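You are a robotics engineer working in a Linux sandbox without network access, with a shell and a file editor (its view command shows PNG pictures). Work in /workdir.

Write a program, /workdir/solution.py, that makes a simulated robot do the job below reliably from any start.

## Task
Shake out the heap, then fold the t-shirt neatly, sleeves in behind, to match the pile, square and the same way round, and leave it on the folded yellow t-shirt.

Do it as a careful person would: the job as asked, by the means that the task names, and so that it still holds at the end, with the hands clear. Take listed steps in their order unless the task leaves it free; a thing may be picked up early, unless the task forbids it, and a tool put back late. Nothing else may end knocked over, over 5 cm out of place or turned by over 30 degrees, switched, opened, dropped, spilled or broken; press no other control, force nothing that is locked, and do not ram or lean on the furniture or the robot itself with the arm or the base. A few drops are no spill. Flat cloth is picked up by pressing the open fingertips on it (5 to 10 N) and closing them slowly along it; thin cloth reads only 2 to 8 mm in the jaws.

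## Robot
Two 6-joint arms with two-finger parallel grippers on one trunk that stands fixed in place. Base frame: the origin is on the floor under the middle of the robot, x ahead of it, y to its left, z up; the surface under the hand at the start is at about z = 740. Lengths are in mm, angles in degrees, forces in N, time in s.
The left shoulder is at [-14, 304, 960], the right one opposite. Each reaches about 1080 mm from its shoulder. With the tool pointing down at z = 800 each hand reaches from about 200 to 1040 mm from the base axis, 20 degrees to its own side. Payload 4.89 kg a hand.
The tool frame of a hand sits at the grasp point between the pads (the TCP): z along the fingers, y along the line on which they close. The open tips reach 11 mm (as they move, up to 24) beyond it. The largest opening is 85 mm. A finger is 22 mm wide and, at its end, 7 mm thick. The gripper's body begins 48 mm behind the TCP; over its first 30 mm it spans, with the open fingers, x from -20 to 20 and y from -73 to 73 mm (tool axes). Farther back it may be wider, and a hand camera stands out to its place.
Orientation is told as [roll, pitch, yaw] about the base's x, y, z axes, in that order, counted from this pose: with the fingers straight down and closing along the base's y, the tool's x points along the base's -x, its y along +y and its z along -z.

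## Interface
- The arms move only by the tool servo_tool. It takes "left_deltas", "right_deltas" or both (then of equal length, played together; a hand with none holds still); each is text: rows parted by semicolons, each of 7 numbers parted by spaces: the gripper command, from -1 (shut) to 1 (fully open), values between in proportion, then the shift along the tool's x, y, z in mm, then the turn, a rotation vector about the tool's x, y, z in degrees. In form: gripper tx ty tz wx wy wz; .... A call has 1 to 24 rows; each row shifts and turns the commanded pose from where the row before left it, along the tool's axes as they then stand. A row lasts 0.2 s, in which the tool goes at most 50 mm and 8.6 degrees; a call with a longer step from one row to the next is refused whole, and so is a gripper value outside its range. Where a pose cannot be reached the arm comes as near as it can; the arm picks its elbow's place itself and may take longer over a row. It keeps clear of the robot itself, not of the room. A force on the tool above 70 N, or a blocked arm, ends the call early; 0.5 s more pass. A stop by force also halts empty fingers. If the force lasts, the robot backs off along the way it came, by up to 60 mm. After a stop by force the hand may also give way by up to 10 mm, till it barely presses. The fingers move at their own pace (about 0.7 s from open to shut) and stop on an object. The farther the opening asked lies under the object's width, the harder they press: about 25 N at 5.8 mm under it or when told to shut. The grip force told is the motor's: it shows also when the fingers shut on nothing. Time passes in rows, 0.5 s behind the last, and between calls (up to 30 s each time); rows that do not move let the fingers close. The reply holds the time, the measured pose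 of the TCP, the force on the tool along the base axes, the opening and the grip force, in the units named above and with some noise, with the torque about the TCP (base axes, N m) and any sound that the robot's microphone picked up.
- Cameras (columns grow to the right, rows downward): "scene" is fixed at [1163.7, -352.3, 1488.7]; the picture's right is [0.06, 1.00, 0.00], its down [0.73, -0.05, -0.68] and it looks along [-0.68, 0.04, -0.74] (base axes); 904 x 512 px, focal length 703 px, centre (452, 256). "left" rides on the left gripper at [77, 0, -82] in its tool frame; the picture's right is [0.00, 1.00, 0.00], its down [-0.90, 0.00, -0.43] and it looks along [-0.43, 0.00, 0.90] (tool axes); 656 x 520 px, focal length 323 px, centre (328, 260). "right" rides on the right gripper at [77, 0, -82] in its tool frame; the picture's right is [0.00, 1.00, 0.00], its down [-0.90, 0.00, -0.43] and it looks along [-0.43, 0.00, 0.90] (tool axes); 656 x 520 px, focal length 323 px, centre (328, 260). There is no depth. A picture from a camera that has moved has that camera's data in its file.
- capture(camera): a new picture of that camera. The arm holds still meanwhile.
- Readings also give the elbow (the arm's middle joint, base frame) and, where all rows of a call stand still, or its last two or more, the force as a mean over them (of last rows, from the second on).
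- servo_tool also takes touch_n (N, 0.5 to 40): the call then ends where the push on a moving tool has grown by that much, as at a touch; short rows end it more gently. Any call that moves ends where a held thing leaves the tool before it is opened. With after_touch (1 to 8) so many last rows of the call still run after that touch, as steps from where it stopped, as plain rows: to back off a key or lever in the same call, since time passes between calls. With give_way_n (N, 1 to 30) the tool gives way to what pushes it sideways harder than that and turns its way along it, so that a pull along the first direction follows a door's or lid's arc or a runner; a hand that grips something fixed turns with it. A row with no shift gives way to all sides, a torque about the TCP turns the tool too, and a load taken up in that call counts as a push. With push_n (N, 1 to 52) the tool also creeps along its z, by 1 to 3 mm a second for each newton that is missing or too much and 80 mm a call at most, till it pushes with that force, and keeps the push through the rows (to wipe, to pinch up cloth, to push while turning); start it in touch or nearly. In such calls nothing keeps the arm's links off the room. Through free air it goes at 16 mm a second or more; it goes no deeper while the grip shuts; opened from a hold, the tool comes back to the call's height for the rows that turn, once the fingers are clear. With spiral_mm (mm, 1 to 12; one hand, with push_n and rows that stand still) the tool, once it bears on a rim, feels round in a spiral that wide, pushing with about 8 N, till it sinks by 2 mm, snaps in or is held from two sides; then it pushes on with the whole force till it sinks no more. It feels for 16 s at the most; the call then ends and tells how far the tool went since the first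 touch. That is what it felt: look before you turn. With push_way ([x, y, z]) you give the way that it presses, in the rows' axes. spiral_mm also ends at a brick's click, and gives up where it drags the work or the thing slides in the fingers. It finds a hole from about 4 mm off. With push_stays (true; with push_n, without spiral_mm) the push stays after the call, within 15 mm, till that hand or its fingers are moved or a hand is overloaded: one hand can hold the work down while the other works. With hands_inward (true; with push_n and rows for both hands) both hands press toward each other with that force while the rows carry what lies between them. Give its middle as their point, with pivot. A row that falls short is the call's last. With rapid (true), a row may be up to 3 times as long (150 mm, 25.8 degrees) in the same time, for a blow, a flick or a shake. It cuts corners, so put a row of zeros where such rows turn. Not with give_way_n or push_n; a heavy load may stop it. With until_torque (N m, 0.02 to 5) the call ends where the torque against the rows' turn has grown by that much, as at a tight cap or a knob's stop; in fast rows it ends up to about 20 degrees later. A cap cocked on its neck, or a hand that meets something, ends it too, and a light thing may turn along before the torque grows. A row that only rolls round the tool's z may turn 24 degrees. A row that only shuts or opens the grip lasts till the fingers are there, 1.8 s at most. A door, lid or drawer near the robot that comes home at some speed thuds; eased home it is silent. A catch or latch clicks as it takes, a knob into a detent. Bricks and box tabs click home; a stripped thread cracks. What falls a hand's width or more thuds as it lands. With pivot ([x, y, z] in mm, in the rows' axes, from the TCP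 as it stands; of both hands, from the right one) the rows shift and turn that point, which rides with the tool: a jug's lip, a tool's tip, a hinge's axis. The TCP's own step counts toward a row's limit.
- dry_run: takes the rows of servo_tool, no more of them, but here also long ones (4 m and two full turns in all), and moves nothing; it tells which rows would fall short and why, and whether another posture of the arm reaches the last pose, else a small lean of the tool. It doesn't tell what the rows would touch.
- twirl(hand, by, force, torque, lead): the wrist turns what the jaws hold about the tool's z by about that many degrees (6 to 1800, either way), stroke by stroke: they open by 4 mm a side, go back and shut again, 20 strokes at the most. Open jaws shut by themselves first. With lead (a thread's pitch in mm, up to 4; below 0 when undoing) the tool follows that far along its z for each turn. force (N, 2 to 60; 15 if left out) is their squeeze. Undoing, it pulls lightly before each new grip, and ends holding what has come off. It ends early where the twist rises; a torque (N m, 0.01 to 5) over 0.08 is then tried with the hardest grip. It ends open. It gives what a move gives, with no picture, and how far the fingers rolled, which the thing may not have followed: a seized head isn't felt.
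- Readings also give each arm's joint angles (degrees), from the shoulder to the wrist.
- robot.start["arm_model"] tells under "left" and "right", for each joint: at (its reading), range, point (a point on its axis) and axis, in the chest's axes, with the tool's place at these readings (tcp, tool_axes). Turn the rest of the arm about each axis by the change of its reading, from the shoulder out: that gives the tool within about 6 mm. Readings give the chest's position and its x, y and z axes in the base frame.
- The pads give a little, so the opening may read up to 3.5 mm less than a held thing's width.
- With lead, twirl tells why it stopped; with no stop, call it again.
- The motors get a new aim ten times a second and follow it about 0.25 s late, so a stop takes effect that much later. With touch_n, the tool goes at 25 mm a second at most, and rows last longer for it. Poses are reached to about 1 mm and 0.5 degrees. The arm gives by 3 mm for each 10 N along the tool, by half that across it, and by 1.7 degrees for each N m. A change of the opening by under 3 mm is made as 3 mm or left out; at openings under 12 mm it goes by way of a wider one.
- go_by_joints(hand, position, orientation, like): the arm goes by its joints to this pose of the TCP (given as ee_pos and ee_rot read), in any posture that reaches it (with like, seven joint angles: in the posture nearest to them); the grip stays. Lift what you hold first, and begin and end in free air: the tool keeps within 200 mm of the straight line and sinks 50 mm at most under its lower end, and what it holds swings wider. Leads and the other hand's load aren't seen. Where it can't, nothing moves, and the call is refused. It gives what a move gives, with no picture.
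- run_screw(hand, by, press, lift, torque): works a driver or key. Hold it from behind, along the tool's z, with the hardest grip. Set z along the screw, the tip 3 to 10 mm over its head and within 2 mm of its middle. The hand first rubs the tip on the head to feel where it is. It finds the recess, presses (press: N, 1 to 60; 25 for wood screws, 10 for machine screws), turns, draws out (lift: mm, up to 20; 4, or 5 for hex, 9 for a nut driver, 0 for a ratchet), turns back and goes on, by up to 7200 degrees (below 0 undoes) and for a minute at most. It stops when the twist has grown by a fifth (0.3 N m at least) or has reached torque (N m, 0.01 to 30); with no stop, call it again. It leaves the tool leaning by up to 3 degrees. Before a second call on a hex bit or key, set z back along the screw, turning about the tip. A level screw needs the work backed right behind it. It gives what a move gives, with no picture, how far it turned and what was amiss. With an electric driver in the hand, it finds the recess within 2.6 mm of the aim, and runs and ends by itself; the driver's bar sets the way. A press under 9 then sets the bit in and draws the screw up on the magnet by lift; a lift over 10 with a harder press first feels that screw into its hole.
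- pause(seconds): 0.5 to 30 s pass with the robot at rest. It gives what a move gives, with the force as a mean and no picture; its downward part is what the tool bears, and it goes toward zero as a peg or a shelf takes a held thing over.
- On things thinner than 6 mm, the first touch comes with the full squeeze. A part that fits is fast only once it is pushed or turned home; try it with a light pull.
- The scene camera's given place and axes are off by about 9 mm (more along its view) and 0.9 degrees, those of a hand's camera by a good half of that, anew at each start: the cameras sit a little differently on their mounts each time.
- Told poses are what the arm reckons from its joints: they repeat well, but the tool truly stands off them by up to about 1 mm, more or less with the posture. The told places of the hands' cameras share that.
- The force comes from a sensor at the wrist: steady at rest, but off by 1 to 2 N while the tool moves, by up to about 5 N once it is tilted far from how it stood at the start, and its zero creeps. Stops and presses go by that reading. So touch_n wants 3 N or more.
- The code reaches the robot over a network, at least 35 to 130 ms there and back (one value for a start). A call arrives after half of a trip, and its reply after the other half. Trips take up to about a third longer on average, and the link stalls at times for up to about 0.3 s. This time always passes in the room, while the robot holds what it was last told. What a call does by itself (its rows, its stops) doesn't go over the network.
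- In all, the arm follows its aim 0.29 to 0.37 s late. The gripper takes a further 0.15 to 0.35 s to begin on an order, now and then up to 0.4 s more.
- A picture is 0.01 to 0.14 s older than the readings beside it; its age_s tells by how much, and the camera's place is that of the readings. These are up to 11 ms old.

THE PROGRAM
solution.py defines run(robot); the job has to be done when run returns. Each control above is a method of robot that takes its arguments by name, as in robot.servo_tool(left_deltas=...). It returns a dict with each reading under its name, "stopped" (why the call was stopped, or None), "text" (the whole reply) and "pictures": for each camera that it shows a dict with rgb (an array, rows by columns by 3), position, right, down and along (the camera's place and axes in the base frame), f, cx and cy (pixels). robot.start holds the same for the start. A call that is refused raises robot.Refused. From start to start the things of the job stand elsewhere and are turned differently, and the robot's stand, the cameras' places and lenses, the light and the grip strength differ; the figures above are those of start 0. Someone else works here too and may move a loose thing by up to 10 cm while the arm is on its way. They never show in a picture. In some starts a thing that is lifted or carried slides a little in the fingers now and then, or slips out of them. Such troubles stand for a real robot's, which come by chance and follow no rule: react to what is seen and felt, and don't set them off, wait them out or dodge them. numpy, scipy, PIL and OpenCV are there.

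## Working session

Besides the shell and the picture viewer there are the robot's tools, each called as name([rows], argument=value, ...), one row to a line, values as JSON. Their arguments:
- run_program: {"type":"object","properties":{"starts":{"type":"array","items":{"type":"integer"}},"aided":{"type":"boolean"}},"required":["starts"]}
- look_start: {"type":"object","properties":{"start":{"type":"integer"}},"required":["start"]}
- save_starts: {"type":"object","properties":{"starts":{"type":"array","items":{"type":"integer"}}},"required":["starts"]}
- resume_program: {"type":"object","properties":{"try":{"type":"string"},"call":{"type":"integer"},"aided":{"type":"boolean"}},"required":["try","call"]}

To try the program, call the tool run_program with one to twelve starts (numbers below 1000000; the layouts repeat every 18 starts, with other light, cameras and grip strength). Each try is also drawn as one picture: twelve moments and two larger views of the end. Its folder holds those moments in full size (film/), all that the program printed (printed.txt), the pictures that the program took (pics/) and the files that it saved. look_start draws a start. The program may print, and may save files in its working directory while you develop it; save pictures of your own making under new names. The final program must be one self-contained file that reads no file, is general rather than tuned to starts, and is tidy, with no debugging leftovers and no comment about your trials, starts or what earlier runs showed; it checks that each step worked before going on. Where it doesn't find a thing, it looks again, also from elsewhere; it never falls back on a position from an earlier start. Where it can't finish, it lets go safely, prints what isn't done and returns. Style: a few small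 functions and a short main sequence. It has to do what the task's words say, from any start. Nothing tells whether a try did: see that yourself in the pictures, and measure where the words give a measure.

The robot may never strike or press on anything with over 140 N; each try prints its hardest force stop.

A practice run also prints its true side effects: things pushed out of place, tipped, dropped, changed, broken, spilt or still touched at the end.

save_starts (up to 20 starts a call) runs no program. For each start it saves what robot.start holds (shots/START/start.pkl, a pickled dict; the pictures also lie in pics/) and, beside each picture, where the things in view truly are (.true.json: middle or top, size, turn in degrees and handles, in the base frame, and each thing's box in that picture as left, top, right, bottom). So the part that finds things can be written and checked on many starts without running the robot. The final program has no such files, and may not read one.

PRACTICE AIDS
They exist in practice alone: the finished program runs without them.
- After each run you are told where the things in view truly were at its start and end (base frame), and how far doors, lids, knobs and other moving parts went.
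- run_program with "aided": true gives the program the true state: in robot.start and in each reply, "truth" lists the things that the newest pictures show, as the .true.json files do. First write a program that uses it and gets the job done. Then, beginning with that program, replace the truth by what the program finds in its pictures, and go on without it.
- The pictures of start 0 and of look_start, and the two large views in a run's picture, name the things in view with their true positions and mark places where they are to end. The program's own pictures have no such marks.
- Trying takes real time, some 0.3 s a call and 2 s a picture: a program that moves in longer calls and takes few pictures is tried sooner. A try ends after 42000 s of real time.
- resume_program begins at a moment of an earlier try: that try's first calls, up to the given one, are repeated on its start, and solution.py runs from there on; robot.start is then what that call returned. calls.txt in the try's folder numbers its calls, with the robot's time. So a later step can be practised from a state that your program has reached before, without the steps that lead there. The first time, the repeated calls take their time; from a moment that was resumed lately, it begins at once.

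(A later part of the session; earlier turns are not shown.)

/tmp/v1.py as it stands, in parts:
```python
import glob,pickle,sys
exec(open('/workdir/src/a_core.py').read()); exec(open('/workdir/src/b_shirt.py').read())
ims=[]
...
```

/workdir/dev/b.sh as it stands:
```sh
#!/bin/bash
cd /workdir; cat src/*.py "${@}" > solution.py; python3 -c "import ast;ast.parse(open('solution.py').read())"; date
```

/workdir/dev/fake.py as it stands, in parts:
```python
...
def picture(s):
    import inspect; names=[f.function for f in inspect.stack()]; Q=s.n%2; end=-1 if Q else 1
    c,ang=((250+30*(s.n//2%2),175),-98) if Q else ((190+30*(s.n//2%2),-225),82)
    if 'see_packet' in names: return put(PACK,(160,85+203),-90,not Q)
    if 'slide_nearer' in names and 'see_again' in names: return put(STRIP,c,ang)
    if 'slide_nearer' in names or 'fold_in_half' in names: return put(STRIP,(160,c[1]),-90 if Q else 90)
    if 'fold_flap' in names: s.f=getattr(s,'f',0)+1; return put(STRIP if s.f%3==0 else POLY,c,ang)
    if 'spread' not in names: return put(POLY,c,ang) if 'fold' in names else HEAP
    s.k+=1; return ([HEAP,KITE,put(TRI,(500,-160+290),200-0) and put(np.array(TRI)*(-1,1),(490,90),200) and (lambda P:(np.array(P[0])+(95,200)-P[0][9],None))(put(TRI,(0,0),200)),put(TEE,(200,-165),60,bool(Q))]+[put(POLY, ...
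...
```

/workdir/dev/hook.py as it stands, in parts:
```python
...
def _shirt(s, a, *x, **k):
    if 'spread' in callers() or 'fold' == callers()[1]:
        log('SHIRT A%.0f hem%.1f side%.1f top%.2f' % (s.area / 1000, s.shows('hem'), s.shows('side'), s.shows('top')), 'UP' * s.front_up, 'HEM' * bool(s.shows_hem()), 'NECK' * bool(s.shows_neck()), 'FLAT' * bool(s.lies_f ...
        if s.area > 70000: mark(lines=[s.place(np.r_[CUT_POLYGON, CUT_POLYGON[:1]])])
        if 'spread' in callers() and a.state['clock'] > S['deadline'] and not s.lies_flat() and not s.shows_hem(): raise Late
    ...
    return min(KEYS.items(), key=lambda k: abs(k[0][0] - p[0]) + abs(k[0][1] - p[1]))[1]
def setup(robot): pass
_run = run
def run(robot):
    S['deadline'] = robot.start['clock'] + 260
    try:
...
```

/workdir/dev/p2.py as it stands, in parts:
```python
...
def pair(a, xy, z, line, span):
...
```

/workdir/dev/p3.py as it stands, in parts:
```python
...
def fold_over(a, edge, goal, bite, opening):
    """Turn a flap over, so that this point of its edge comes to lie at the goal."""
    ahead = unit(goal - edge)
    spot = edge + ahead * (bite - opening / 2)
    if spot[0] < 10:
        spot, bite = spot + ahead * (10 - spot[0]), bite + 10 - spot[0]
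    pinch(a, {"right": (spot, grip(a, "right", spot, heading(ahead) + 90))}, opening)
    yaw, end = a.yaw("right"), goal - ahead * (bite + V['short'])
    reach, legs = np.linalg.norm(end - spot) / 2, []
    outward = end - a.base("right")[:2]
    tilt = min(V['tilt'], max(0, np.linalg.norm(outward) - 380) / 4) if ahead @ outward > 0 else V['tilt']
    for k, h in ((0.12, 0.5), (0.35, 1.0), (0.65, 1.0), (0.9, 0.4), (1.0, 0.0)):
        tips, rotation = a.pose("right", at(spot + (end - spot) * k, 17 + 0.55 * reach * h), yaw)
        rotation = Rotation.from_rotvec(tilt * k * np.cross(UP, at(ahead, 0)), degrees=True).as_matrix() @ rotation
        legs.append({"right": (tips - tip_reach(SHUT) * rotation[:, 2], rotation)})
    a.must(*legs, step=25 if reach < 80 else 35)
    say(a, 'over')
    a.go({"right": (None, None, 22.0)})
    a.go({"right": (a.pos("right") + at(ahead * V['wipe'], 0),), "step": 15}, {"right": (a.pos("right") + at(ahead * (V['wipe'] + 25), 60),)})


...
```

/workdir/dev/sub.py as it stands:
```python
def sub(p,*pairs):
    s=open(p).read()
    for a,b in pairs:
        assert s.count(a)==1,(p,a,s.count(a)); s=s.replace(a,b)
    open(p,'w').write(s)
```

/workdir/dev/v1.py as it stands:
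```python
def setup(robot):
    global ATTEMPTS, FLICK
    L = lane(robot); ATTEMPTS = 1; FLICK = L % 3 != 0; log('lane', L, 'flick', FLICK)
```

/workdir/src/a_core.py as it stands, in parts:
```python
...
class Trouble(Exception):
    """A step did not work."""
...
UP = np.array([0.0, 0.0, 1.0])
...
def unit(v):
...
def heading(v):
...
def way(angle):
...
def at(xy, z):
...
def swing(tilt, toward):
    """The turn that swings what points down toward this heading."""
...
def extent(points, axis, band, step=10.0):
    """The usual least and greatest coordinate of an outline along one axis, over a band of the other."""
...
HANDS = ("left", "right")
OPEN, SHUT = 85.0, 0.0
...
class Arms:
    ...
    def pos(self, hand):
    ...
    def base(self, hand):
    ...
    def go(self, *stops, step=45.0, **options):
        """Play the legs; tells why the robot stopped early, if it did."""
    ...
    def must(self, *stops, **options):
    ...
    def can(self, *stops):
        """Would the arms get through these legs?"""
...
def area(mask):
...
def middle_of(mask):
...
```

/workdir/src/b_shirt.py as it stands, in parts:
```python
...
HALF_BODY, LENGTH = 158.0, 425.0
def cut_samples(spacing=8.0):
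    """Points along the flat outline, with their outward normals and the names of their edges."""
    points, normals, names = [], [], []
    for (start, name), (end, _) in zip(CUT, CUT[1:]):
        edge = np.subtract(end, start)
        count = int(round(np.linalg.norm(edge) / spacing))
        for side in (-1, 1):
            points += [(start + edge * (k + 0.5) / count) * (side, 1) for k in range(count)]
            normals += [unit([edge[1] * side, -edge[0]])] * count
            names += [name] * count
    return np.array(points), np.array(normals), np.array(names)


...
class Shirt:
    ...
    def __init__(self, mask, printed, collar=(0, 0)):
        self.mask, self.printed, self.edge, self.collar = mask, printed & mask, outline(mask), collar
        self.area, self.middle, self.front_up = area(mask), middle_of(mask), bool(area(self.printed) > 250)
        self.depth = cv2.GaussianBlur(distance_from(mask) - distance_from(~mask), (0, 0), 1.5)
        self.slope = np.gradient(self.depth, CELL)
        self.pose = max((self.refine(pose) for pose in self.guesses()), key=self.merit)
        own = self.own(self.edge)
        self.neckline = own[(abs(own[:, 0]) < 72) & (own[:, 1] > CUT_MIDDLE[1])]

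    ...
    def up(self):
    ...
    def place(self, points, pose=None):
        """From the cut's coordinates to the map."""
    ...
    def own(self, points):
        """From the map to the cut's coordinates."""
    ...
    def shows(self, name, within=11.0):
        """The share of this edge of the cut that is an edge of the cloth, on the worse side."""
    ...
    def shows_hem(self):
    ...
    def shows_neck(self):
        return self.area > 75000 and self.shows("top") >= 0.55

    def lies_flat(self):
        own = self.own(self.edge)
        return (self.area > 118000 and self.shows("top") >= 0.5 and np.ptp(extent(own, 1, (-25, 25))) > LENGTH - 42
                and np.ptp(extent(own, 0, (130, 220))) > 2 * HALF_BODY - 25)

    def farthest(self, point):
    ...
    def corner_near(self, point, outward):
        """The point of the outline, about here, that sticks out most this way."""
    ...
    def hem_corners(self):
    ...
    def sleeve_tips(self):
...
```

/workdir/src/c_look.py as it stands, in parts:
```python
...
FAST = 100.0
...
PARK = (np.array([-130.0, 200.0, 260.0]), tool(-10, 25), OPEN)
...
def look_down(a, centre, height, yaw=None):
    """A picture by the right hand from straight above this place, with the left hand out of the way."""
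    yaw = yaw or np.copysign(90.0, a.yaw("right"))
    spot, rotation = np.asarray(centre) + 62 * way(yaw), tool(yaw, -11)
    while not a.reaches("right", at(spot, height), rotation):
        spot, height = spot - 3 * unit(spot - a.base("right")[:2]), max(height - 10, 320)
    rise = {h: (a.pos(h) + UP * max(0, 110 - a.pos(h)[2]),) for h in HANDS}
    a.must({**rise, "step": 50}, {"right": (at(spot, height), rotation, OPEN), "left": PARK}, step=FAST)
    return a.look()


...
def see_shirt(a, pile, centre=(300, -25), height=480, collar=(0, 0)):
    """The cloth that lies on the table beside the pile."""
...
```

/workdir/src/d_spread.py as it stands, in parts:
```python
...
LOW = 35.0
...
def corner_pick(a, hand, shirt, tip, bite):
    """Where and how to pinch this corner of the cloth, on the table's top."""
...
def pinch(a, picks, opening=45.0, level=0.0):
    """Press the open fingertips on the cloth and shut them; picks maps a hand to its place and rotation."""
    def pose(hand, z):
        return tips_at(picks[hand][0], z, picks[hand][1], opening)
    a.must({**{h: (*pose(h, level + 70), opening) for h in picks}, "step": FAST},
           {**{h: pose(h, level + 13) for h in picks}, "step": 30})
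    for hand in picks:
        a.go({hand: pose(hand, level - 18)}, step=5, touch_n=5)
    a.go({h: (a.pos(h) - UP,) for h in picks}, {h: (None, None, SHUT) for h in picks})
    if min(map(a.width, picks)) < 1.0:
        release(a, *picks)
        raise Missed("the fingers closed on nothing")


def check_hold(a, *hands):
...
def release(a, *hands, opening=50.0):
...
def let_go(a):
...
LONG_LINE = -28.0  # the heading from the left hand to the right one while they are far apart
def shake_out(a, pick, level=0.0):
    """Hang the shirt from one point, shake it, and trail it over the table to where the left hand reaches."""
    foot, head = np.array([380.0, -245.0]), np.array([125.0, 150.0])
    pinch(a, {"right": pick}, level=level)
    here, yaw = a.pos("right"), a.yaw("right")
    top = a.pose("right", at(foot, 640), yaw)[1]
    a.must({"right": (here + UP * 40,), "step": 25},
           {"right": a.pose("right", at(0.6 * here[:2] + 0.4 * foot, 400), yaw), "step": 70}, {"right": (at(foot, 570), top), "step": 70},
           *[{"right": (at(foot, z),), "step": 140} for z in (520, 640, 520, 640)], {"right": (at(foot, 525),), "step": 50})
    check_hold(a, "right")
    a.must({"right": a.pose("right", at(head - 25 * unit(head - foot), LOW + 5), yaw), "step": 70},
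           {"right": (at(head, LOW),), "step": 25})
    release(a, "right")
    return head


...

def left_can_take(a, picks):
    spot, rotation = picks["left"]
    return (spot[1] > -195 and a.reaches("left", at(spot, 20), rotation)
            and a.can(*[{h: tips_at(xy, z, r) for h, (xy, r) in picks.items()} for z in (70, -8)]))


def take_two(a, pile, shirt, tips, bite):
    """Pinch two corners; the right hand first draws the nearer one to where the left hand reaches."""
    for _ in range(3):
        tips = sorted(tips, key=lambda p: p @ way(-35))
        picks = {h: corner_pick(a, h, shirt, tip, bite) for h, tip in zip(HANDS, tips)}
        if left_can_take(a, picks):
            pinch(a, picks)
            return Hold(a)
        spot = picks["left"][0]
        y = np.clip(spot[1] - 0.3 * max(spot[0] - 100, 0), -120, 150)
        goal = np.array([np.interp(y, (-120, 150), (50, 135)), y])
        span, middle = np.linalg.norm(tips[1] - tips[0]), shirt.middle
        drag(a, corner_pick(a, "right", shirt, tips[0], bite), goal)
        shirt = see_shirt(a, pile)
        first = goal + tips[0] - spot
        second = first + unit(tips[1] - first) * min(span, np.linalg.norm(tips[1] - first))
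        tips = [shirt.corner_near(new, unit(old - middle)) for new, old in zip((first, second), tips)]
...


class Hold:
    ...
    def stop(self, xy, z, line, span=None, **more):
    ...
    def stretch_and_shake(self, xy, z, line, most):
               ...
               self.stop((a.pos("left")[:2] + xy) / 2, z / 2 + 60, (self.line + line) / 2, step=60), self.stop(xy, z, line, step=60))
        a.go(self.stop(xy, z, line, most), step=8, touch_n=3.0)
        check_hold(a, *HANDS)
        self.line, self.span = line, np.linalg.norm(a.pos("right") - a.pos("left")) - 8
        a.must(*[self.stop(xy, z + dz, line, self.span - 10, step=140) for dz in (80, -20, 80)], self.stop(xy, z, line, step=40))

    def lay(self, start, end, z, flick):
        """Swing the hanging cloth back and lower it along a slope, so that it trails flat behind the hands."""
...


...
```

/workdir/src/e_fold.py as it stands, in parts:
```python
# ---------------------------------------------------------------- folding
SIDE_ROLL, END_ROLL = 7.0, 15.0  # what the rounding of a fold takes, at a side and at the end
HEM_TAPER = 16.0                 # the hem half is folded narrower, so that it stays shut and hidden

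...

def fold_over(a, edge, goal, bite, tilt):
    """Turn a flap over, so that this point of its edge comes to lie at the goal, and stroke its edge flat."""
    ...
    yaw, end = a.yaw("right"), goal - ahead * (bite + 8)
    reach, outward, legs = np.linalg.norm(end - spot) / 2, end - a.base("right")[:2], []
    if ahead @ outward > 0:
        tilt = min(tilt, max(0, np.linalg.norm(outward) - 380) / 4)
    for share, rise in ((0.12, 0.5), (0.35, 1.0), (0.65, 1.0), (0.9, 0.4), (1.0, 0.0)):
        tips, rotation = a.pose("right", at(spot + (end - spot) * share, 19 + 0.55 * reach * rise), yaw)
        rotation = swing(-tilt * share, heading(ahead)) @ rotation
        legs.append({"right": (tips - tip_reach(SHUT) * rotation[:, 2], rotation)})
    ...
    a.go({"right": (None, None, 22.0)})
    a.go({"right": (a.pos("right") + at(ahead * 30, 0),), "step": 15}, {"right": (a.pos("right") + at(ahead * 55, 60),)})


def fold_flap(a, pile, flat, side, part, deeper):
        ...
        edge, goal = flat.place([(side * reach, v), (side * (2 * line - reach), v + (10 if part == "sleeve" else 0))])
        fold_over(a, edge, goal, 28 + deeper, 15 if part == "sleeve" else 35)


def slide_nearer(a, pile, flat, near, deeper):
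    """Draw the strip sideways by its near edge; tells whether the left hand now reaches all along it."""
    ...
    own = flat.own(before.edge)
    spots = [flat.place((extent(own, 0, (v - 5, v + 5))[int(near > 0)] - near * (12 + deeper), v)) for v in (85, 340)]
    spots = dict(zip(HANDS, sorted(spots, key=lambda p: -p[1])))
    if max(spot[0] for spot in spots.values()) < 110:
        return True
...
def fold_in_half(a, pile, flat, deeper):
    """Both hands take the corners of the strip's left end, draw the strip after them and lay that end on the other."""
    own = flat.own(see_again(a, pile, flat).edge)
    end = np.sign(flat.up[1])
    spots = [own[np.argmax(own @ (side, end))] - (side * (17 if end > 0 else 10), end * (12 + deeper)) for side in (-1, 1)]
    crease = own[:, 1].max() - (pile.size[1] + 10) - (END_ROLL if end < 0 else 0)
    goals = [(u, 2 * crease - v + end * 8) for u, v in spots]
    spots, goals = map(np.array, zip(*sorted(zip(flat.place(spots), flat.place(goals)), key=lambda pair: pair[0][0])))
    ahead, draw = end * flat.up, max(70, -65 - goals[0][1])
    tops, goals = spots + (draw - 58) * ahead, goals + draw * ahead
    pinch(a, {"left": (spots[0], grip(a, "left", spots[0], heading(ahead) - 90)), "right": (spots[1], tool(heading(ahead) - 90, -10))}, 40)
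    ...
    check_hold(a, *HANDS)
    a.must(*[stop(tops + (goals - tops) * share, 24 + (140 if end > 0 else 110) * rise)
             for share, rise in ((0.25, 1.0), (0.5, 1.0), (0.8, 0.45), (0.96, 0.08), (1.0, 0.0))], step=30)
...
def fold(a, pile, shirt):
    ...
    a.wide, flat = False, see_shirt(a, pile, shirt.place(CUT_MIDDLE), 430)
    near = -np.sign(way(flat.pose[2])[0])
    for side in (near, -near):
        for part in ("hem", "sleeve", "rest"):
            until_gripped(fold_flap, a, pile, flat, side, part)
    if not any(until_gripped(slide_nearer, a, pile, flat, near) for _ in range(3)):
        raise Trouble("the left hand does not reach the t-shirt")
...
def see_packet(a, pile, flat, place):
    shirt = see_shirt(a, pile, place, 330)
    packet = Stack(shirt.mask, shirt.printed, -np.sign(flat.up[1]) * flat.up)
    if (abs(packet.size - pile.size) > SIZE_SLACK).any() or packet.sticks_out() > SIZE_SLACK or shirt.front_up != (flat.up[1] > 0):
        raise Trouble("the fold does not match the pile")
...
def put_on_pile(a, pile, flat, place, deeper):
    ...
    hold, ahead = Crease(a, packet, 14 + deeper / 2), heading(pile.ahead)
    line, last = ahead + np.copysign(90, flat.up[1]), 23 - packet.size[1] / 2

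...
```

View /workdir/dev/v.png

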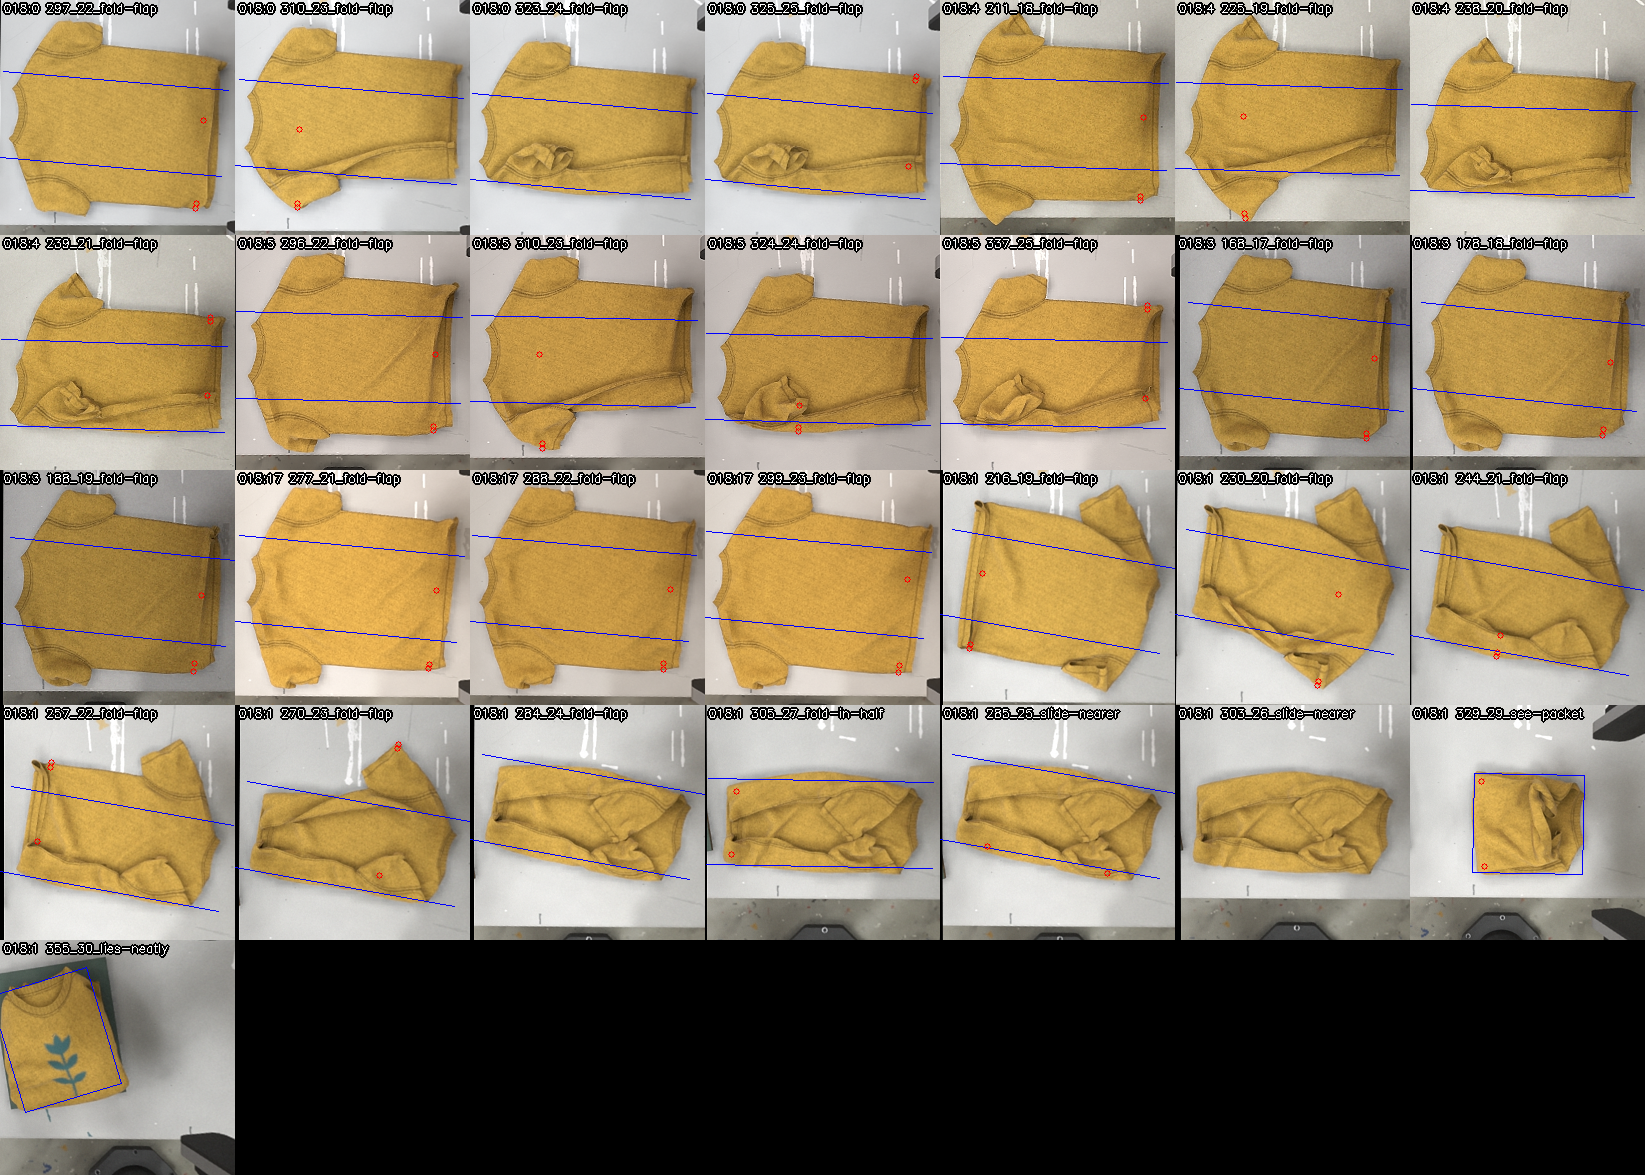

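```bash
cd /workdir && python3 - <<'E'
exec(open('dev/sub.py').read())
sub('src/b_shirt.py',
("self.area, self.middle, self.front_up = area(mask), middle_of(mask), bool(area(self.printed) > 250)","self.area, self.middle = area(mask), middle_of(mask)"),
('''        return self.area > 75000 and self.shows("top") >= 0.55
''','''        return self.area > 115000 or self.area > 68000 and self.shows("top") >= 0.55

    def shows_front(self):
        """While the hem lies open, a turned-over collar may show a little of the print on the back."""
        return area(self.printed) > (250 if self.shows_hem() else 30)
'''),
('''        return (self.area > 118000 and self.shows("top") >= 0.5 and np.ptp(extent(own, 1, (-25, 25))) > LENGTH - 42
                and np.ptp(extent(own, 0, (130, 220))) > 2 * HALF_BODY - 25)''',
'''        return (self.area > 118000 and self.shows("top", 14) >= 0.5 and np.ptp(extent(own, 1, (-25, 25))) > LENGTH - 42
                and np.ptp(extent(own, 0, (130, 220))) > 2 * HALF_BODY - 25)'''))
sub('src/c_look.py',
('''    a.must({**rise, "step": 50}, {"right": (at(spot, height), rotation, OPEN), "left": PARK}, step=FAST)
''','''    goal = {"right": (at(spot, height), rotation, OPEN), "left": PARK, "step": FAST}
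    if a.go(rise, goal, step=50):
        a.must(goal)
'''))
p='src/d_spread.py'; s=open(p).read()
s=s[:s.index("    def lay(self")]+'''    def lay(self, start, end, z):
        """Lower the hanging cloth along a slope, so that it trails flat behind the hands."""
        a, line, end = self.a, self.line, np.array(end, float)
        starts = [np.add(start, (shift, shift / 2)) for shift in (0, 12, 24, 36)]
        start = next((xy for xy in starts if a.can(self.stop(xy, z, line))), starts[0])
        last = end - 20 * unit(end - start)
        a.must(self.stop(start, z, line, step=30), {"rows": 4},
               *[self.stop(start + (last - start) * k, z + (LOW + 6 - z) * k, line, rows=2, step=140) for k in (1 / 3, 2 / 3, 1)],
               self.stop(end, LOW, line))
        release(a, *HANDS)
        return end


def lay_by_corners(a, pile, shirt, tips, bite):
    """Stretch the shirt between two corners and lay it down; gives the left hand's last place."""
    hold = take_two(a, pile, shirt, tips, bite)
    hold.stretch_and_shake(np.array([25.0, 40.0]), 430, LONG_LINE, 545)
    return hold.lay((-10, -80), (92, 195), 355)


def lay_by_hem(a, pile, shirt, tips, bite):
    """Hang the shirt from its hem and lay it down with the collar to the left; gives the left hand's last place."""
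    hold = take_two(a, pile, shirt, tips, bite + 6)
    hold.stretch_and_shake(np.array([100.0, 190.0]), 470, -8, 318)
    return hold.lay((114, 290), (64, -160), 425)


def will_lie_on_front(shirt, tips):
    """That depends on which side of the shirt the left hand takes."""
    left, right = by_hand(tips)
    return (way(heading(right - left) + 90) @ shirt.up > 0) != shirt.shows_front()


def spread(a, pile, rounds=20):
    """Shake the shirt from ever better corners until its hem shows and it can be laid flat on its front."""
    anchor, shakes, bite, collar = None, 0, 13.0, (0, 0)
    for _ in range(rounds):
        a.wide, shirt = True, see_shirt(a, pile, collar=collar)
        if anchor is not None and shirt.lies_flat() and shirt.up[1] > 0.95 and not shirt.shows_front():
            return shirt
        tips = shirt.hem_corners() if shirt.shows_hem() else shirt.sleeve_tips() if shirt.shows_neck() else None
        tail = by_hand(tips)[1] if tips else shirt.farthest(shirt.middle if anchor is None else anchor)
        head = tail if anchor is None else shirt.corner_near(anchor, unit(anchor - tail))
        try:
            if tips and will_lie_on_front(shirt, tips):
                lay = lay_by_hem if shirt.shows_hem() else lay_by_corners
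                anchor, shakes, collar = lay(a, pile, shirt, tips, bite), 0, way(LONG_LINE + 90)
            elif shakes and not tips and np.linalg.norm(tail - head) > 470 - 15 * shakes:
                anchor, shakes, collar = lay_by_corners(a, pile, shirt, [head, tail], bite), 0, (0, 0)
            else:
                anchor, shakes, collar = shake_out(a, corner_pick(a, "right", shirt, tail, bite)), shakes + 1, (0, 0)
            bite = 13.0
        except Missed:
            bite += 6.0
        except Trouble:
            let_go(a)
            anchor, shakes, collar = None, 0, (0, 0)
    raise Trouble("the t-shirt did not come to lie flat")
'''
open(p,'w').write(s)
sub(p,
("    a.go({h: (a.pos(h) - UP,) for h in picks}, {h: (None, None, SHUT) for h in picks})",
 "    press = {h: (a.pos(h) - UP * (1 + 0.35 * opening * abs(picks[h][1][2, 1])),) for h in picks}\n    a.go(press, {h: (None, None, SHUT) for h in picks})"),
("np.array([380.0, -245.0]), np.array([125.0, 150.0])","np.array([435.0, -265.0]), np.array([125.0, 160.0])"),
("def left_can_take(",'''def by_hand(tips):
    """Two corners, the left hand's first."""
    return sorted(tips, key=lambda p: p @ way(-35))


def left_can_take('''),
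("        tips = sorted(tips, key=lambda p: p @ way(-35))\n","        tips = by_hand(tips)\n"),
('''self.stop(xy, z, line, step=40))
''','''self.stop(xy, z, line, step=40))
        check_hold(a, *HANDS)
'''),
('''touch_n=3.0)
        check_hold(a, *HANDS)
''','''touch_n=3.0)
'''))
sub('src/e_fold.py',
("SIDE_ROLL, END_ROLL = 7.0, 15.0  # what the rounding of a fold takes, at a side and at the end\nHEM_TAPER = 16.0                 #","SIDE_ROLL = 7.0   # what the rounding of a fold takes\nHEM_TAPER = 16.0  #"),
("def fold_over(a, edge, goal, bite, tilt):","def fold_over(a, edge, goal, bite):"),
('''    reach, outward, legs = np.linalg.norm(end - spot) / 2, end - a.base("right")[:2], []
    if ahead @ outward > 0:
        tilt = min(tilt, max(0, np.linalg.norm(outward) - 380) / 4)
''','''    reach, legs = np.linalg.norm(end - spot) / 2, []
'''),
("swing(-tilt * share,","swing(-15 * share,"),("at(ahead * 55, 60)","at(ahead * 42, 60)"),
(', 28 + deeper, 15 if part == "sleeve" else 35)',', 28 + deeper)'),
("def slide_nearer(a, pile, flat, near, deeper):","def slide_nearer(a, pile, flat, deeper):"),
('''    spots = [flat.place((extent(own, 0, (v - 5, v + 5))[int(near > 0)] - near * (12 + deeper), v)) for v in (85, 340)]
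    spots = dict(zip(HANDS, sorted(spots, key=lambda p: -p[1])))
''','''    spots = {h: flat.place((extent(own, 0, (v - 5, v + 5))[0] + 12 + deeper, v)) for h, v in zip(HANDS, (340, 85))}
'''),
('''    """Both hands take the corners of the strip's left end, draw the strip after them and lay that end on the other."""''','''    """Both hands take the shoulders, draw the strip after them and lay its collar half on its hem half."""'''),
('''    end = np.sign(flat.up[1])
    spots = [own[np.argmax(own @ (side, end))] - (side * (17 if end > 0 else 10), end * (12 + deeper)) for side in (-1, 1)]
    crease = own[:, 1].max() - (pile.size[1] + 10) - (END_ROLL if end < 0 else 0)
    goals = [(u, 2 * crease - v + end * 8) for u, v in spots]
    spots, goals = map(np.array, zip(*sorted(zip(flat.place(spots), flat.place(goals)), key=lambda pair: pair[0][0])))
    ahead, draw = end * flat.up, max(70, -65 - goals[0][1])
''','''    spots = [own[np.argmax(own @ (side, 1))] - (side * 17, 12 + deeper) for side in (-1, 1)]
    crease = own[:, 1].max() - pile.size[1]
    spots, goals = flat.place(spots), flat.place([(u, 2 * crease - v) for u, v in spots])
    ahead, draw = flat.up, max(70, -65 - goals[0][1])
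'''),
("24 + (140 if end > 0 else 110) * rise","24 + 140 * rise"),
('''    near = -np.sign(way(flat.pose[2])[0])
    for side in (near, -near):''','''    for side in (-1, 1):'''),
("slide_nearer, a, pile, flat, near)","slide_nearer, a, pile, flat)"),
("-np.sign(flat.up[1]) * flat.up","-flat.up"),("shirt.front_up != (flat.up[1] > 0)","not shirt.shows_front()"),
("ahead + np.copysign(90, flat.up[1]),","ahead + 90,"))
sub('dev/hook.py',("'UP' * s.front_up","'UP%d' % area(s.printed) * bool(s.printed.any())"),("+ 260","+ 290"))
open('dev/v1.py','w').write('''def setup(robot):
    global ATTEMPTS
    ATTEMPTS = 1
''')
E
sed -i 's/Q=s.n%2; end/Q=0; end/' dev/fake.py; dev/b.sh dev/hook.py dev/v1.py; python3 dev/fake.py 0; grep -v TRUE /tmp/fk/log.txt | grep "SHIRT\|lay\|STACK\|TROUBLE\|pinched" | cut -c1-150; grep -n "crease\|LEN\|length" dev/p3.py | head -20; grep -h "packet" runs/01[456]*/log.txt | cut -c1-200
```

```text
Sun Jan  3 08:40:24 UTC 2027
== 0
  !! CLEAR 18 L[-11. -79. 356.] R[ 464. -330.  356.]
  !! CLEAR 19 L[195. 298. 295.] R[212. 435. 312.]
  !! CLEAR 24 L[141. 308. 305.] R[142. 452. 322.]
  !! CLEAR 22 L[173. 309. 107.] R[170. 458. 115.]
STACK ['see_pile', 'find_pile', 'run'] [221.9 388.8] 7.9 [179.4 218.2] out 1 print 988.0 [ -0.2 -45.2]
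STACK ['see_pile', 'find_pile', 'run'] [221.8 388.8] 7.9 [179.4 218.2] out 1 print 992.0 [ -0.1 -45.4]
SHIRT A33 hem0.1 side0.0 top0.00    
pinched        #25 t=28.0 wall=2 | l [-130.  200.  260.] F[0. 0. 0.] w85.0 | r [280. -52.  21.] F[0. 0. 0.] w3.0
SHIRT A36 hem0.0 side0.0 top0.72    
pinched        #36 t=44.6 wall=2 | l [121. 164.  19.] F[0. 0. 0.] w3.0 | r [ 379. -218.   21.] F[0. 0. 0.] w3.0
lay ((-10, -80), (92, 195), 355)
SHIRT A98 hem1.0 side1.0 top0.00  HEM  
pinched        #52 t=65.8 wall=3 | l [ 77. -72.  18.] F[0. 0. 0.] w3.0 | r [ 329. -224.   21.] F[0. 0. 0.] w3.0
lay ((114, 290), (64, -160), 425)
SHIRT A136 hem1.0 side1.0 top1.00  HEM NECK FLAT
SHIRT A136 hem1.0 side1.0 top1.00  HEM NECK FLAT
pinched        #68 t=86.4 wall=4 | l [-130.  200.  260.] F[0. 0. 0.] w85.0 | r [  54. -176.   19.] F[0. 0. 0.] w3.0
pinched        #76 t=97.0 wall=4 | l [-130.  200.  260.] F[0. 0. 0.] w85.0 | r [43. 96. 22.] F[0. 0. 0.] w3.0
pinched        #86 t=108.2 wall=5 | l [-130.  200.  260.] F[0. 0. 0.] w85.0 | r [ 339. -217.   22.] F[0. 0. 0.] w3.0
pinched        #94 t=118.8 wall=5 | l [-130.  200.  260.] F[0. 0. 0.] w85.0 | r [421.  42.  22.] F[0. 0. 0.] w3.0
pinched        #105 t=131.4 wall=6 | l [149. 130.  19.] F[0. 0. 0.] w3.0 | r [ 137. -131.   21.] F[0. 0. 0.] w3.0
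pinched        #116 t=143.4 wall=7 | l [ 82. 168.  19.] F[0. 0. 0.] w3.0 | r [241. 162.  23.] F[0. 0. 0.] w3.0
STACK ['see_pile', 'attempt', 'keep_trying'] [221.8 388.8] 7.9 [179.4 218.3] out 1 print 1000.0 [ -0.1 -45.2]
STACK ['see_packet', 'put_on_pile', 'until_gripped'] [161. -24.] -90.0 [178. 224.] out 4 print 672.0 [ 0.2 41.7]
pinched        #128 t=161.0 wall=7 | l [80. 74. 22.] F[0. 0. 0.] w3.0 | r [232.  74.  24.] F[0. 0. 0.] w3.0
STACK ['see_pile', 'lies_neatly', 'hooked'] [222.1 388.8] 7.9 [174.7 212.5] out 1 print 924.0 [  0.2 -44.3]
244:HALF_WIDTH, FOLDED_LENGTH = 91.0, 222.0
332:    crease = own[:, 1].max() - FOLDED_LENGTH
333:    goals = [(u, 2 * crease - v + end * 30) for u, v in spots]
packet 199.197127210819 211.6372773635938 side 1.0 front up True
packet 198.22548768829853 209.12638086375605 side 1.0 front up True
packet 198.02264532545476 211.4728135962364 [array([90.9, 65.2]), array([249.1,  63. ])]
packet 198.02264532545476 211.47281359623636 [array([88.9, 65.2]), array([251.1,  62.9])]
```

```bash
cd /workdir && sed -i 's/SIDE_ROLL = 7.0   #/SIDE_ROLL = 10.0  #/' src/e_fold.py && dev/b.sh dev/hook.py dev/v1.py; rm -rf runs/00[2-9]_* runs/01[0-3]_*; df -h /workdir | tail -1
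```

```text
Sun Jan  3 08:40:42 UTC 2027
/dev/vda        252G  2.7G   79G   4% /
```

run_program(starts=[18,20,21,22,24,26,27,28,31,32,34,35], aided=true)

```text
start 18: the program ran to its end; ended at 458 s after 245 calls; force stops 0; side effects: none; picture: runs/019_start18/film.png
truly, at the start (base frame, mm): yellow pile top [809.0, -281.0, 791.0], turned -128.0 degrees; yellow printed t-shirt middle [572.0, -533.0, 770.0], its own corners (two of the hem, then the upper outer ends) [[627.0, -577.0, 742.0], [584.0, -543.0, 741.0], [618.0, -435.0, 741.0], [561.0, -629.0, 741.0]], the middle of its top edge [529.0, -453.0, 744.0], 20% lying open
truly, at the end (base frame, mm): yellow pile top [809.0, -281.0, 791.0], turned -128.0 degrees; yellow printed t-shirt middle [788.0, -290.0, 802.0], its own corners (two of the hem, then the upper outer ends) [[907.0, -319.0, 792.0], [794.0, -419.0, 778.0], [818.0, -376.0, 802.0], [803.0, -274.0, 796.0]], the middle of its top edge [895.0, -324.0, 806.0], 32% lying open; folded yellow t-shirt middle [802.0, -282.0, 780.0], turned -127.0 degrees; folded yellow t-shirt middle [817.0, -283.0, 759.0], turned -130.0 degrees; stock board middle [809.0, -281.0, 744.0], turned -128.0 degrees
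The t-shirt is not neatly folded on the pile: the t-shirt does not lie square on the pile

start 20: the program ran to its end; ended at 383 s after 205 calls; force stops 0; side effects: none; picture: runs/019_start20/film.png
truly, at the start (base frame, mm): yellow pile top [854.0, -306.0, 791.0], turned -132.0 degrees; yellow printed t-shirt middle [602.0, -528.0, 770.0], its own corners (two of the hem, then the upper outer ends) [[547.0, -483.0, 742.0], [590.0, -518.0, 741.0], [556.0, -625.0, 741.0], [613.0, -432.0, 741.0]], the middle of its top edge [644.0, -608.0, 744.0], 20% lying open
truly, at the end (base frame, mm): yellow pile top [854.0, -306.0, 791.0], turned -132.0 degrees; yellow printed t-shirt middle [835.0, -298.0, 803.0], its own corners (two of the hem, then the upper outer ends) [[945.0, -334.0, 795.0], [841.0, -431.0, 788.0], [831.0, -399.0, 804.0], [852.0, -248.0, 802.0]], the middle of its top edge [923.0, -352.0, 796.0], 31% lying open; folded yellow t-shirt middle [847.0, -306.0, 780.0], turned -130.0 degrees; folded yellow t-shirt middle [860.0, -309.0, 759.0], turned -133.0 degrees; stock board middle [854.0, -306.0, 744.0], turned -132.0 degrees
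The t-shirt is not neatly folded on the pile: the t-shirt does not lie square on the pile

start 21: the program ran to its end; ended at 296 s after 166 calls; force stops 0; side effects: none; picture: runs/019_start21/film.png
truly, at the start (base frame, mm): yellow pile top [831.0, -298.0, 791.0], turned -147.0 degrees; yellow printed t-shirt middle [572.0, -533.0, 770.0], its own corners (two of the hem, then the upper outer ends) [[627.0, -577.0, 742.0], [584.0, -543.0, 741.0], [618.0, -435.0, 741.0], [561.0, -629.0, 741.0]], the middle of its top edge [529.0, -453.0, 744.0], 20% lying open
truly, at the end (base frame, mm): yellow pile top [831.0, -297.0, 791.0], turned -147.0 degrees; yellow printed t-shirt middle [818.0, -289.0, 805.0], its own corners (two of the hem, then the upper outer ends) [[909.0, -353.0, 800.0], [787.0, -429.0, 768.0], [795.0, -362.0, 807.0], [861.0, -261.0, 801.0]], the middle of its top edge [885.0, -366.0, 796.0], 30% lying open; folded yellow t-shirt middle [825.0, -296.0, 780.0], turned -146.0 degrees; folded yellow t-shirt middle [830.0, -304.0, 759.0], turned -148.0 degrees; stock board middle [831.0, -297.0, 744.0], turned -147.0 degrees
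The t-shirt is not neatly folded on the pile: the t-shirt does not lie square on the pile

start 22: the program ran to its end; ended at 314 s after 182 calls; force stops 0; side effects: none; picture: runs/019_start22/film.png
truly, at the start (base frame, mm): yellow pile top [811.0, -295.0, 791.0], turned -128.0 degrees; yellow printed t-shirt middle [602.0, -528.0, 770.0], its own corners (two of the hem, then the upper outer ends) [[547.0, -483.0, 742.0], [590.0, -518.0, 741.0], [556.0, -625.0, 741.0], [613.0, -432.0, 741.0]], the middle of its top edge [644.0, -608.0, 744.0], 20% lying open
truly, at the end (base frame, mm): yellow pile top [822.0, -305.0, 791.0], turned -141.0 degrees; yellow printed t-shirt middle [811.0, -293.0, 806.0], its own corners (two of the hem, then the upper outer ends) [[898.0, -285.0, 812.0], [823.0, -410.0, 806.0], [819.0, -382.0, 802.0], [845.0, -245.0, 813.0]], the middle of its top edge [896.0, -342.0, 797.0], 28% lying open; folded yellow t-shirt middle [815.0, -304.0, 780.0], turned -140.0 degrees; folded yellow t-shirt middle [838.0, -282.0, 759.0], turned -136.0 degrees; stock board middle [812.0, -294.0, 744.0], turned -128.0 degrees
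The t-shirt is not neatly folded on the pile: the t-shirt does not lie square on the pile

start 24: the program ran to its end; ended at 366 s after 197 calls; force stops 0; side effects: none; picture: runs/019_start24/film.png
truly, at the start (base frame, mm): yellow pile top [870.0, -299.0, 791.0], turned -159.0 degrees; yellow printed t-shirt middle [572.0, -533.0, 770.0], its own corners (two of the hem, then the upper outer ends) [[627.0, -577.0, 742.0], [584.0, -543.0, 741.0], [618.0, -435.0, 741.0], [561.0, -629.0, 741.0]], the middle of its top edge [529.0, -453.0, 744.0], 20% lying open
truly, at the end (base frame, mm): yellow pile top [870.0, -299.0, 791.0], turned -159.0 degrees; yellow printed t-shirt middle [862.0, -298.0, 799.0], its own corners (two of the hem, then the upper outer ends) [[972.0, -310.0, 788.0], [859.0, -414.0, 798.0], [794.0, -291.0, 799.0], [987.0, -298.0, 757.0]], the middle of its top edge [888.0, -386.0, 803.0], 33% lying open; folded yellow t-shirt middle [864.0, -296.0, 780.0], turned -158.0 degrees; folded yellow t-shirt middle [874.0, -300.0, 759.0], turned -160.0 degrees; stock board middle [870.0, -299.0, 744.0], turned -159.0 degrees
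The t-shirt is not neatly folded on the pile: the t-shirt does not lie square on the pile

start 26: the program ran to its end; ended at 187 s after 105 calls; force stops 0; side effects: none; picture: runs/019_start26/film.png
truly, at the start (base frame, mm): yellow pile top [824.0, -273.0, 791.0], turned -143.0 degrees; yellow printed t-shirt middle [572.0, -533.0, 770.0], its own corners (two of the hem, then the upper outer ends) [[627.0, -577.0, 742.0], [584.0, -543.0, 741.0], [618.0, -436.0, 741.0], [561.0, -629.0, 741.0]], the middle of its top edge [529.0, -453.0, 744.0], 20% lying open
truly, at the end (base frame, mm): yellow pile top [824.0, -273.0, 791.0], turned -143.0 degrees; yellow printed t-shirt middle [547.0, -546.0, 744.0], its own corners (two of the hem, then the upper outer ends) [[469.0, -814.0, 743.0], [282.0, -572.0, 742.0], [536.0, -320.0, 741.0], [754.0, -665.0, 743.0]], the middle of its top edge [699.0, -423.0, 742.0], 94% lying open; folded yellow t-shirt middle [817.0, -272.0, 780.0], turned -141.0 degrees; folded yellow t-shirt middle [822.0, -281.0, 759.0], turned -144.0 degrees
The t-shirt is not neatly folded on the pile: the fingers got no hold of the cloth

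start 27: the program ran to its end; ended at 372 s after 204 calls; force stops 0; side effects: none; picture: runs/019_start27/film.png
truly, at the start (base frame, mm): yellow pile top [835.0, -258.0, 791.0], turned -141.0 degrees; yellow printed t-shirt middle [572.0, -533.0, 770.0], its own corners (two of the hem, then the upper outer ends) [[627.0, -577.0, 742.0], [584.0, -543.0, 741.0], [618.0, -436.0, 741.0], [561.0, -629.0, 741.0]], the middle of its top edge [529.0, -453.0, 744.0], 20% lying open
truly, at the end (base frame, mm): yellow pile top [834.0, -258.0, 791.0], turned -141.0 degrees; yellow printed t-shirt middle [813.0, -247.0, 802.0], its own corners (two of the hem, then the upper outer ends) [[885.0, -293.0, 806.0], [806.0, -367.0, 798.0], [802.0, -315.0, 801.0], [836.0, -238.0, 799.0]], the middle of its top edge [895.0, -307.0, 795.0], 31% lying open; folded yellow t-shirt middle [828.0, -257.0, 780.0], turned -139.0 degrees; folded yellow t-shirt middle [834.0, -265.0, 759.0], turned -142.0 degrees; stock board middle [835.0, -258.0, 744.0], turned -141.0 degrees
The t-shirt is not neatly folded on the pile: the t-shirt does not lie square on the pile

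start 28: the program ran to its end; ended at 372 s after 203 calls; force stops 0; side effects: none; picture: runs/019_start28/film.png
truly, at the start (base frame, mm): yellow pile top [836.0, -278.0, 791.0], turned -122.0 degrees; yellow printed t-shirt middle [572.0, -533.0, 770.0], its own corners (two of the hem, then the upper outer ends) [[627.0, -577.0, 742.0], [584.0, -543.0, 741.0], [618.0, -436.0, 741.0], [561.0, -629.0, 741.0]], the middle of its top edge [529.0, -453.0, 744.0], 20% lying open
truly, at the end (base frame, mm): yellow pile top [837.0, -278.0, 791.0], turned -122.0 degrees; yellow printed t-shirt middle [817.0, -268.0, 803.0], its own corners (two of the hem, then the upper outer ends) [[908.0, -312.0, 801.0], [840.0, -379.0, 804.0], [826.0, -318.0, 795.0], [842.0, -220.0, 800.0]], the middle of its top edge [923.0, -295.0, 807.0], 30% lying open; folded yellow t-shirt middle [830.0, -279.0, 780.0], turned -121.0 degrees; folded yellow t-shirt middle [846.0, -277.0, 759.0], turned -124.0 degrees; stock board middle [837.0, -278.0, 744.0], turned -122.0 degrees
The t-shirt is not neatly folded on the pile: the t-shirt does not lie square on the pile

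start 31: the program ran to its end; ended at 446 s after 243 calls; force stops 0; side effects: none; picture: runs/019_start31/film.png
truly, at the start (base frame, mm): yellow pile top [831.0, -266.0, 791.0], turned -145.0 degrees; yellow printed t-shirt middle [602.0, -528.0, 770.0], its own corners (two of the hem, then the upper outer ends) [[547.0, -483.0, 742.0], [590.0, -518.0, 741.0], [556.0, -625.0, 741.0], [613.0, -432.0, 741.0]], the middle of its top edge [644.0, -608.0, 744.0], 20% lying open
truly, at the end (base frame, mm): yellow pile top [831.0, -266.0, 791.0], turned -145.0 degrees; yellow printed t-shirt middle [812.0, -258.0, 798.0], its own corners (two of the hem, then the upper outer ends) [[961.0, -295.0, 767.0], [795.0, -392.0, 802.0], [833.0, -346.0, 795.0], [857.0, -236.0, 795.0]], the middle of its top edge [887.0, -317.0, 796.0], 34% lying open; folded yellow t-shirt middle [824.0, -265.0, 780.0], turned -144.0 degrees; folded yellow t-shirt middle [829.0, -274.0, 759.0], turned -147.0 degrees; stock board middle [831.0, -266.0, 744.0], turned -145.0 degrees
The t-shirt is not neatly folded on the pile: the t-shirt does not lie square on the pile

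start 32: the program ran to its end; ended at 401 s after 217 calls; force stops 0; side effects: none; picture: runs/019_start32/film.png
truly, at the start (base frame, mm): yellow pile top [857.0, -278.0, 791.0], turned -152.0 degrees; yellow printed t-shirt middle [572.0, -533.0, 770.0], its own corners (two of the hem, then the upper outer ends) [[627.0, -577.0, 742.0], [584.0, -543.0, 741.0], [618.0, -436.0, 741.0], [561.0, -629.0, 741.0]], the middle of its top edge [529.0, -453.0, 744.0], 20% lying open
truly, at the end (base frame, mm): yellow pile top [857.0, -277.0, 791.0], turned -152.0 degrees; yellow printed t-shirt middle [850.0, -270.0, 804.0], its own corners (two of the hem, then the upper outer ends) [[915.0, -329.0, 821.0], [824.0, -420.0, 801.0], [796.0, -335.0, 800.0], [878.0, -257.0, 814.0]], the middle of its top edge [927.0, -336.0, 827.0], 30% lying open; folded yellow t-shirt middle [851.0, -275.0, 780.0], turned -151.0 degrees; folded yellow t-shirt middle [858.0, -281.0, 759.0], turned -154.0 degrees; stock board middle [857.0, -278.0, 744.0], turned -152.0 degrees
The t-shirt is not neatly folded on the pile: the t-shirt does not lie square on the pile

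start 34: the program ran to its end; ended at 296 s after 171 calls; force stops 0; side effects: none; picture: runs/019_start34/film.png
truly, at the start (base frame, mm): yellow pile top [799.0, -282.0, 791.0], turned -149.0 degrees; yellow printed t-shirt middle [572.0, -533.0, 770.0], its own corners (two of the hem, then the upper outer ends) [[627.0, -577.0, 742.0], [584.0, -543.0, 741.0], [618.0, -435.0, 741.0], [561.0, -629.0, 741.0]], the middle of its top edge [529.0, -453.0, 744.0], 20% lying open; folded yellow t-shirt middle [793.0, -280.0, 780.0], turned -148.0 degrees
truly, at the end (base frame, mm): yellow pile top [799.0, -282.0, 791.0], turned -149.0 degrees; yellow printed t-shirt middle [780.0, -274.0, 803.0], its own corners (two of the hem, then the upper outer ends) [[870.0, -337.0, 800.0], [790.0, -391.0, 800.0], [765.0, -331.0, 798.0], [817.0, -243.0, 804.0]], the middle of its top edge [849.0, -349.0, 799.0], 31% lying open; folded yellow t-shirt middle [793.0, -280.0, 780.0], turned -148.0 degrees; folded yellow t-shirt middle [799.0, -288.0, 759.0], turned -151.0 degrees; stock board middle [799.0, -282.0, 744.0], turned -149.0 degrees
The t-shirt is not neatly folded on the pile: the t-shirt does not lie square on the pile

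start 35: the program ran to its end; ended at 432 s after 230 calls; force stops 0; side effects: none; picture: runs/019_start35/film.png
truly, at the start (base frame, mm): yellow pile top [871.0, -308.0, 791.0], turned -146.0 degrees; yellow printed t-shirt middle [572.0, -533.0, 770.0], its own corners (two of the hem, then the upper outer ends) [[627.0, -577.0, 742.0], [584.0, -543.0, 741.0], [618.0, -435.0, 741.0], [561.0, -629.0, 741.0]], the middle of its top edge [529.0, -453.0, 744.0], 20% lying open
truly, at the end (base frame, mm): yellow pile top [871.0, -308.0, 791.0], turned -146.0 degrees; yellow printed t-shirt middle [857.0, -300.0, 803.0], its own corners (two of the hem, then the upper outer ends) [[972.0, -367.0, 810.0], [856.0, -437.0, 800.0], [826.0, -359.0, 800.0], [929.0, -240.0, 799.0]], the middle of its top edge [915.0, -366.0, 799.0], 31% lying open; folded yellow t-shirt middle [864.0, -307.0, 780.0], turned -145.0 degrees; folded yellow t-shirt middle [869.0, -315.0, 759.0], turned -148.0 degrees; stock board middle [871.0, -308.0, 744.0], turned -146.0 degrees
The t-shirt is not neatly folded on the pile: the t-shirt does not lie square on the pile
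```

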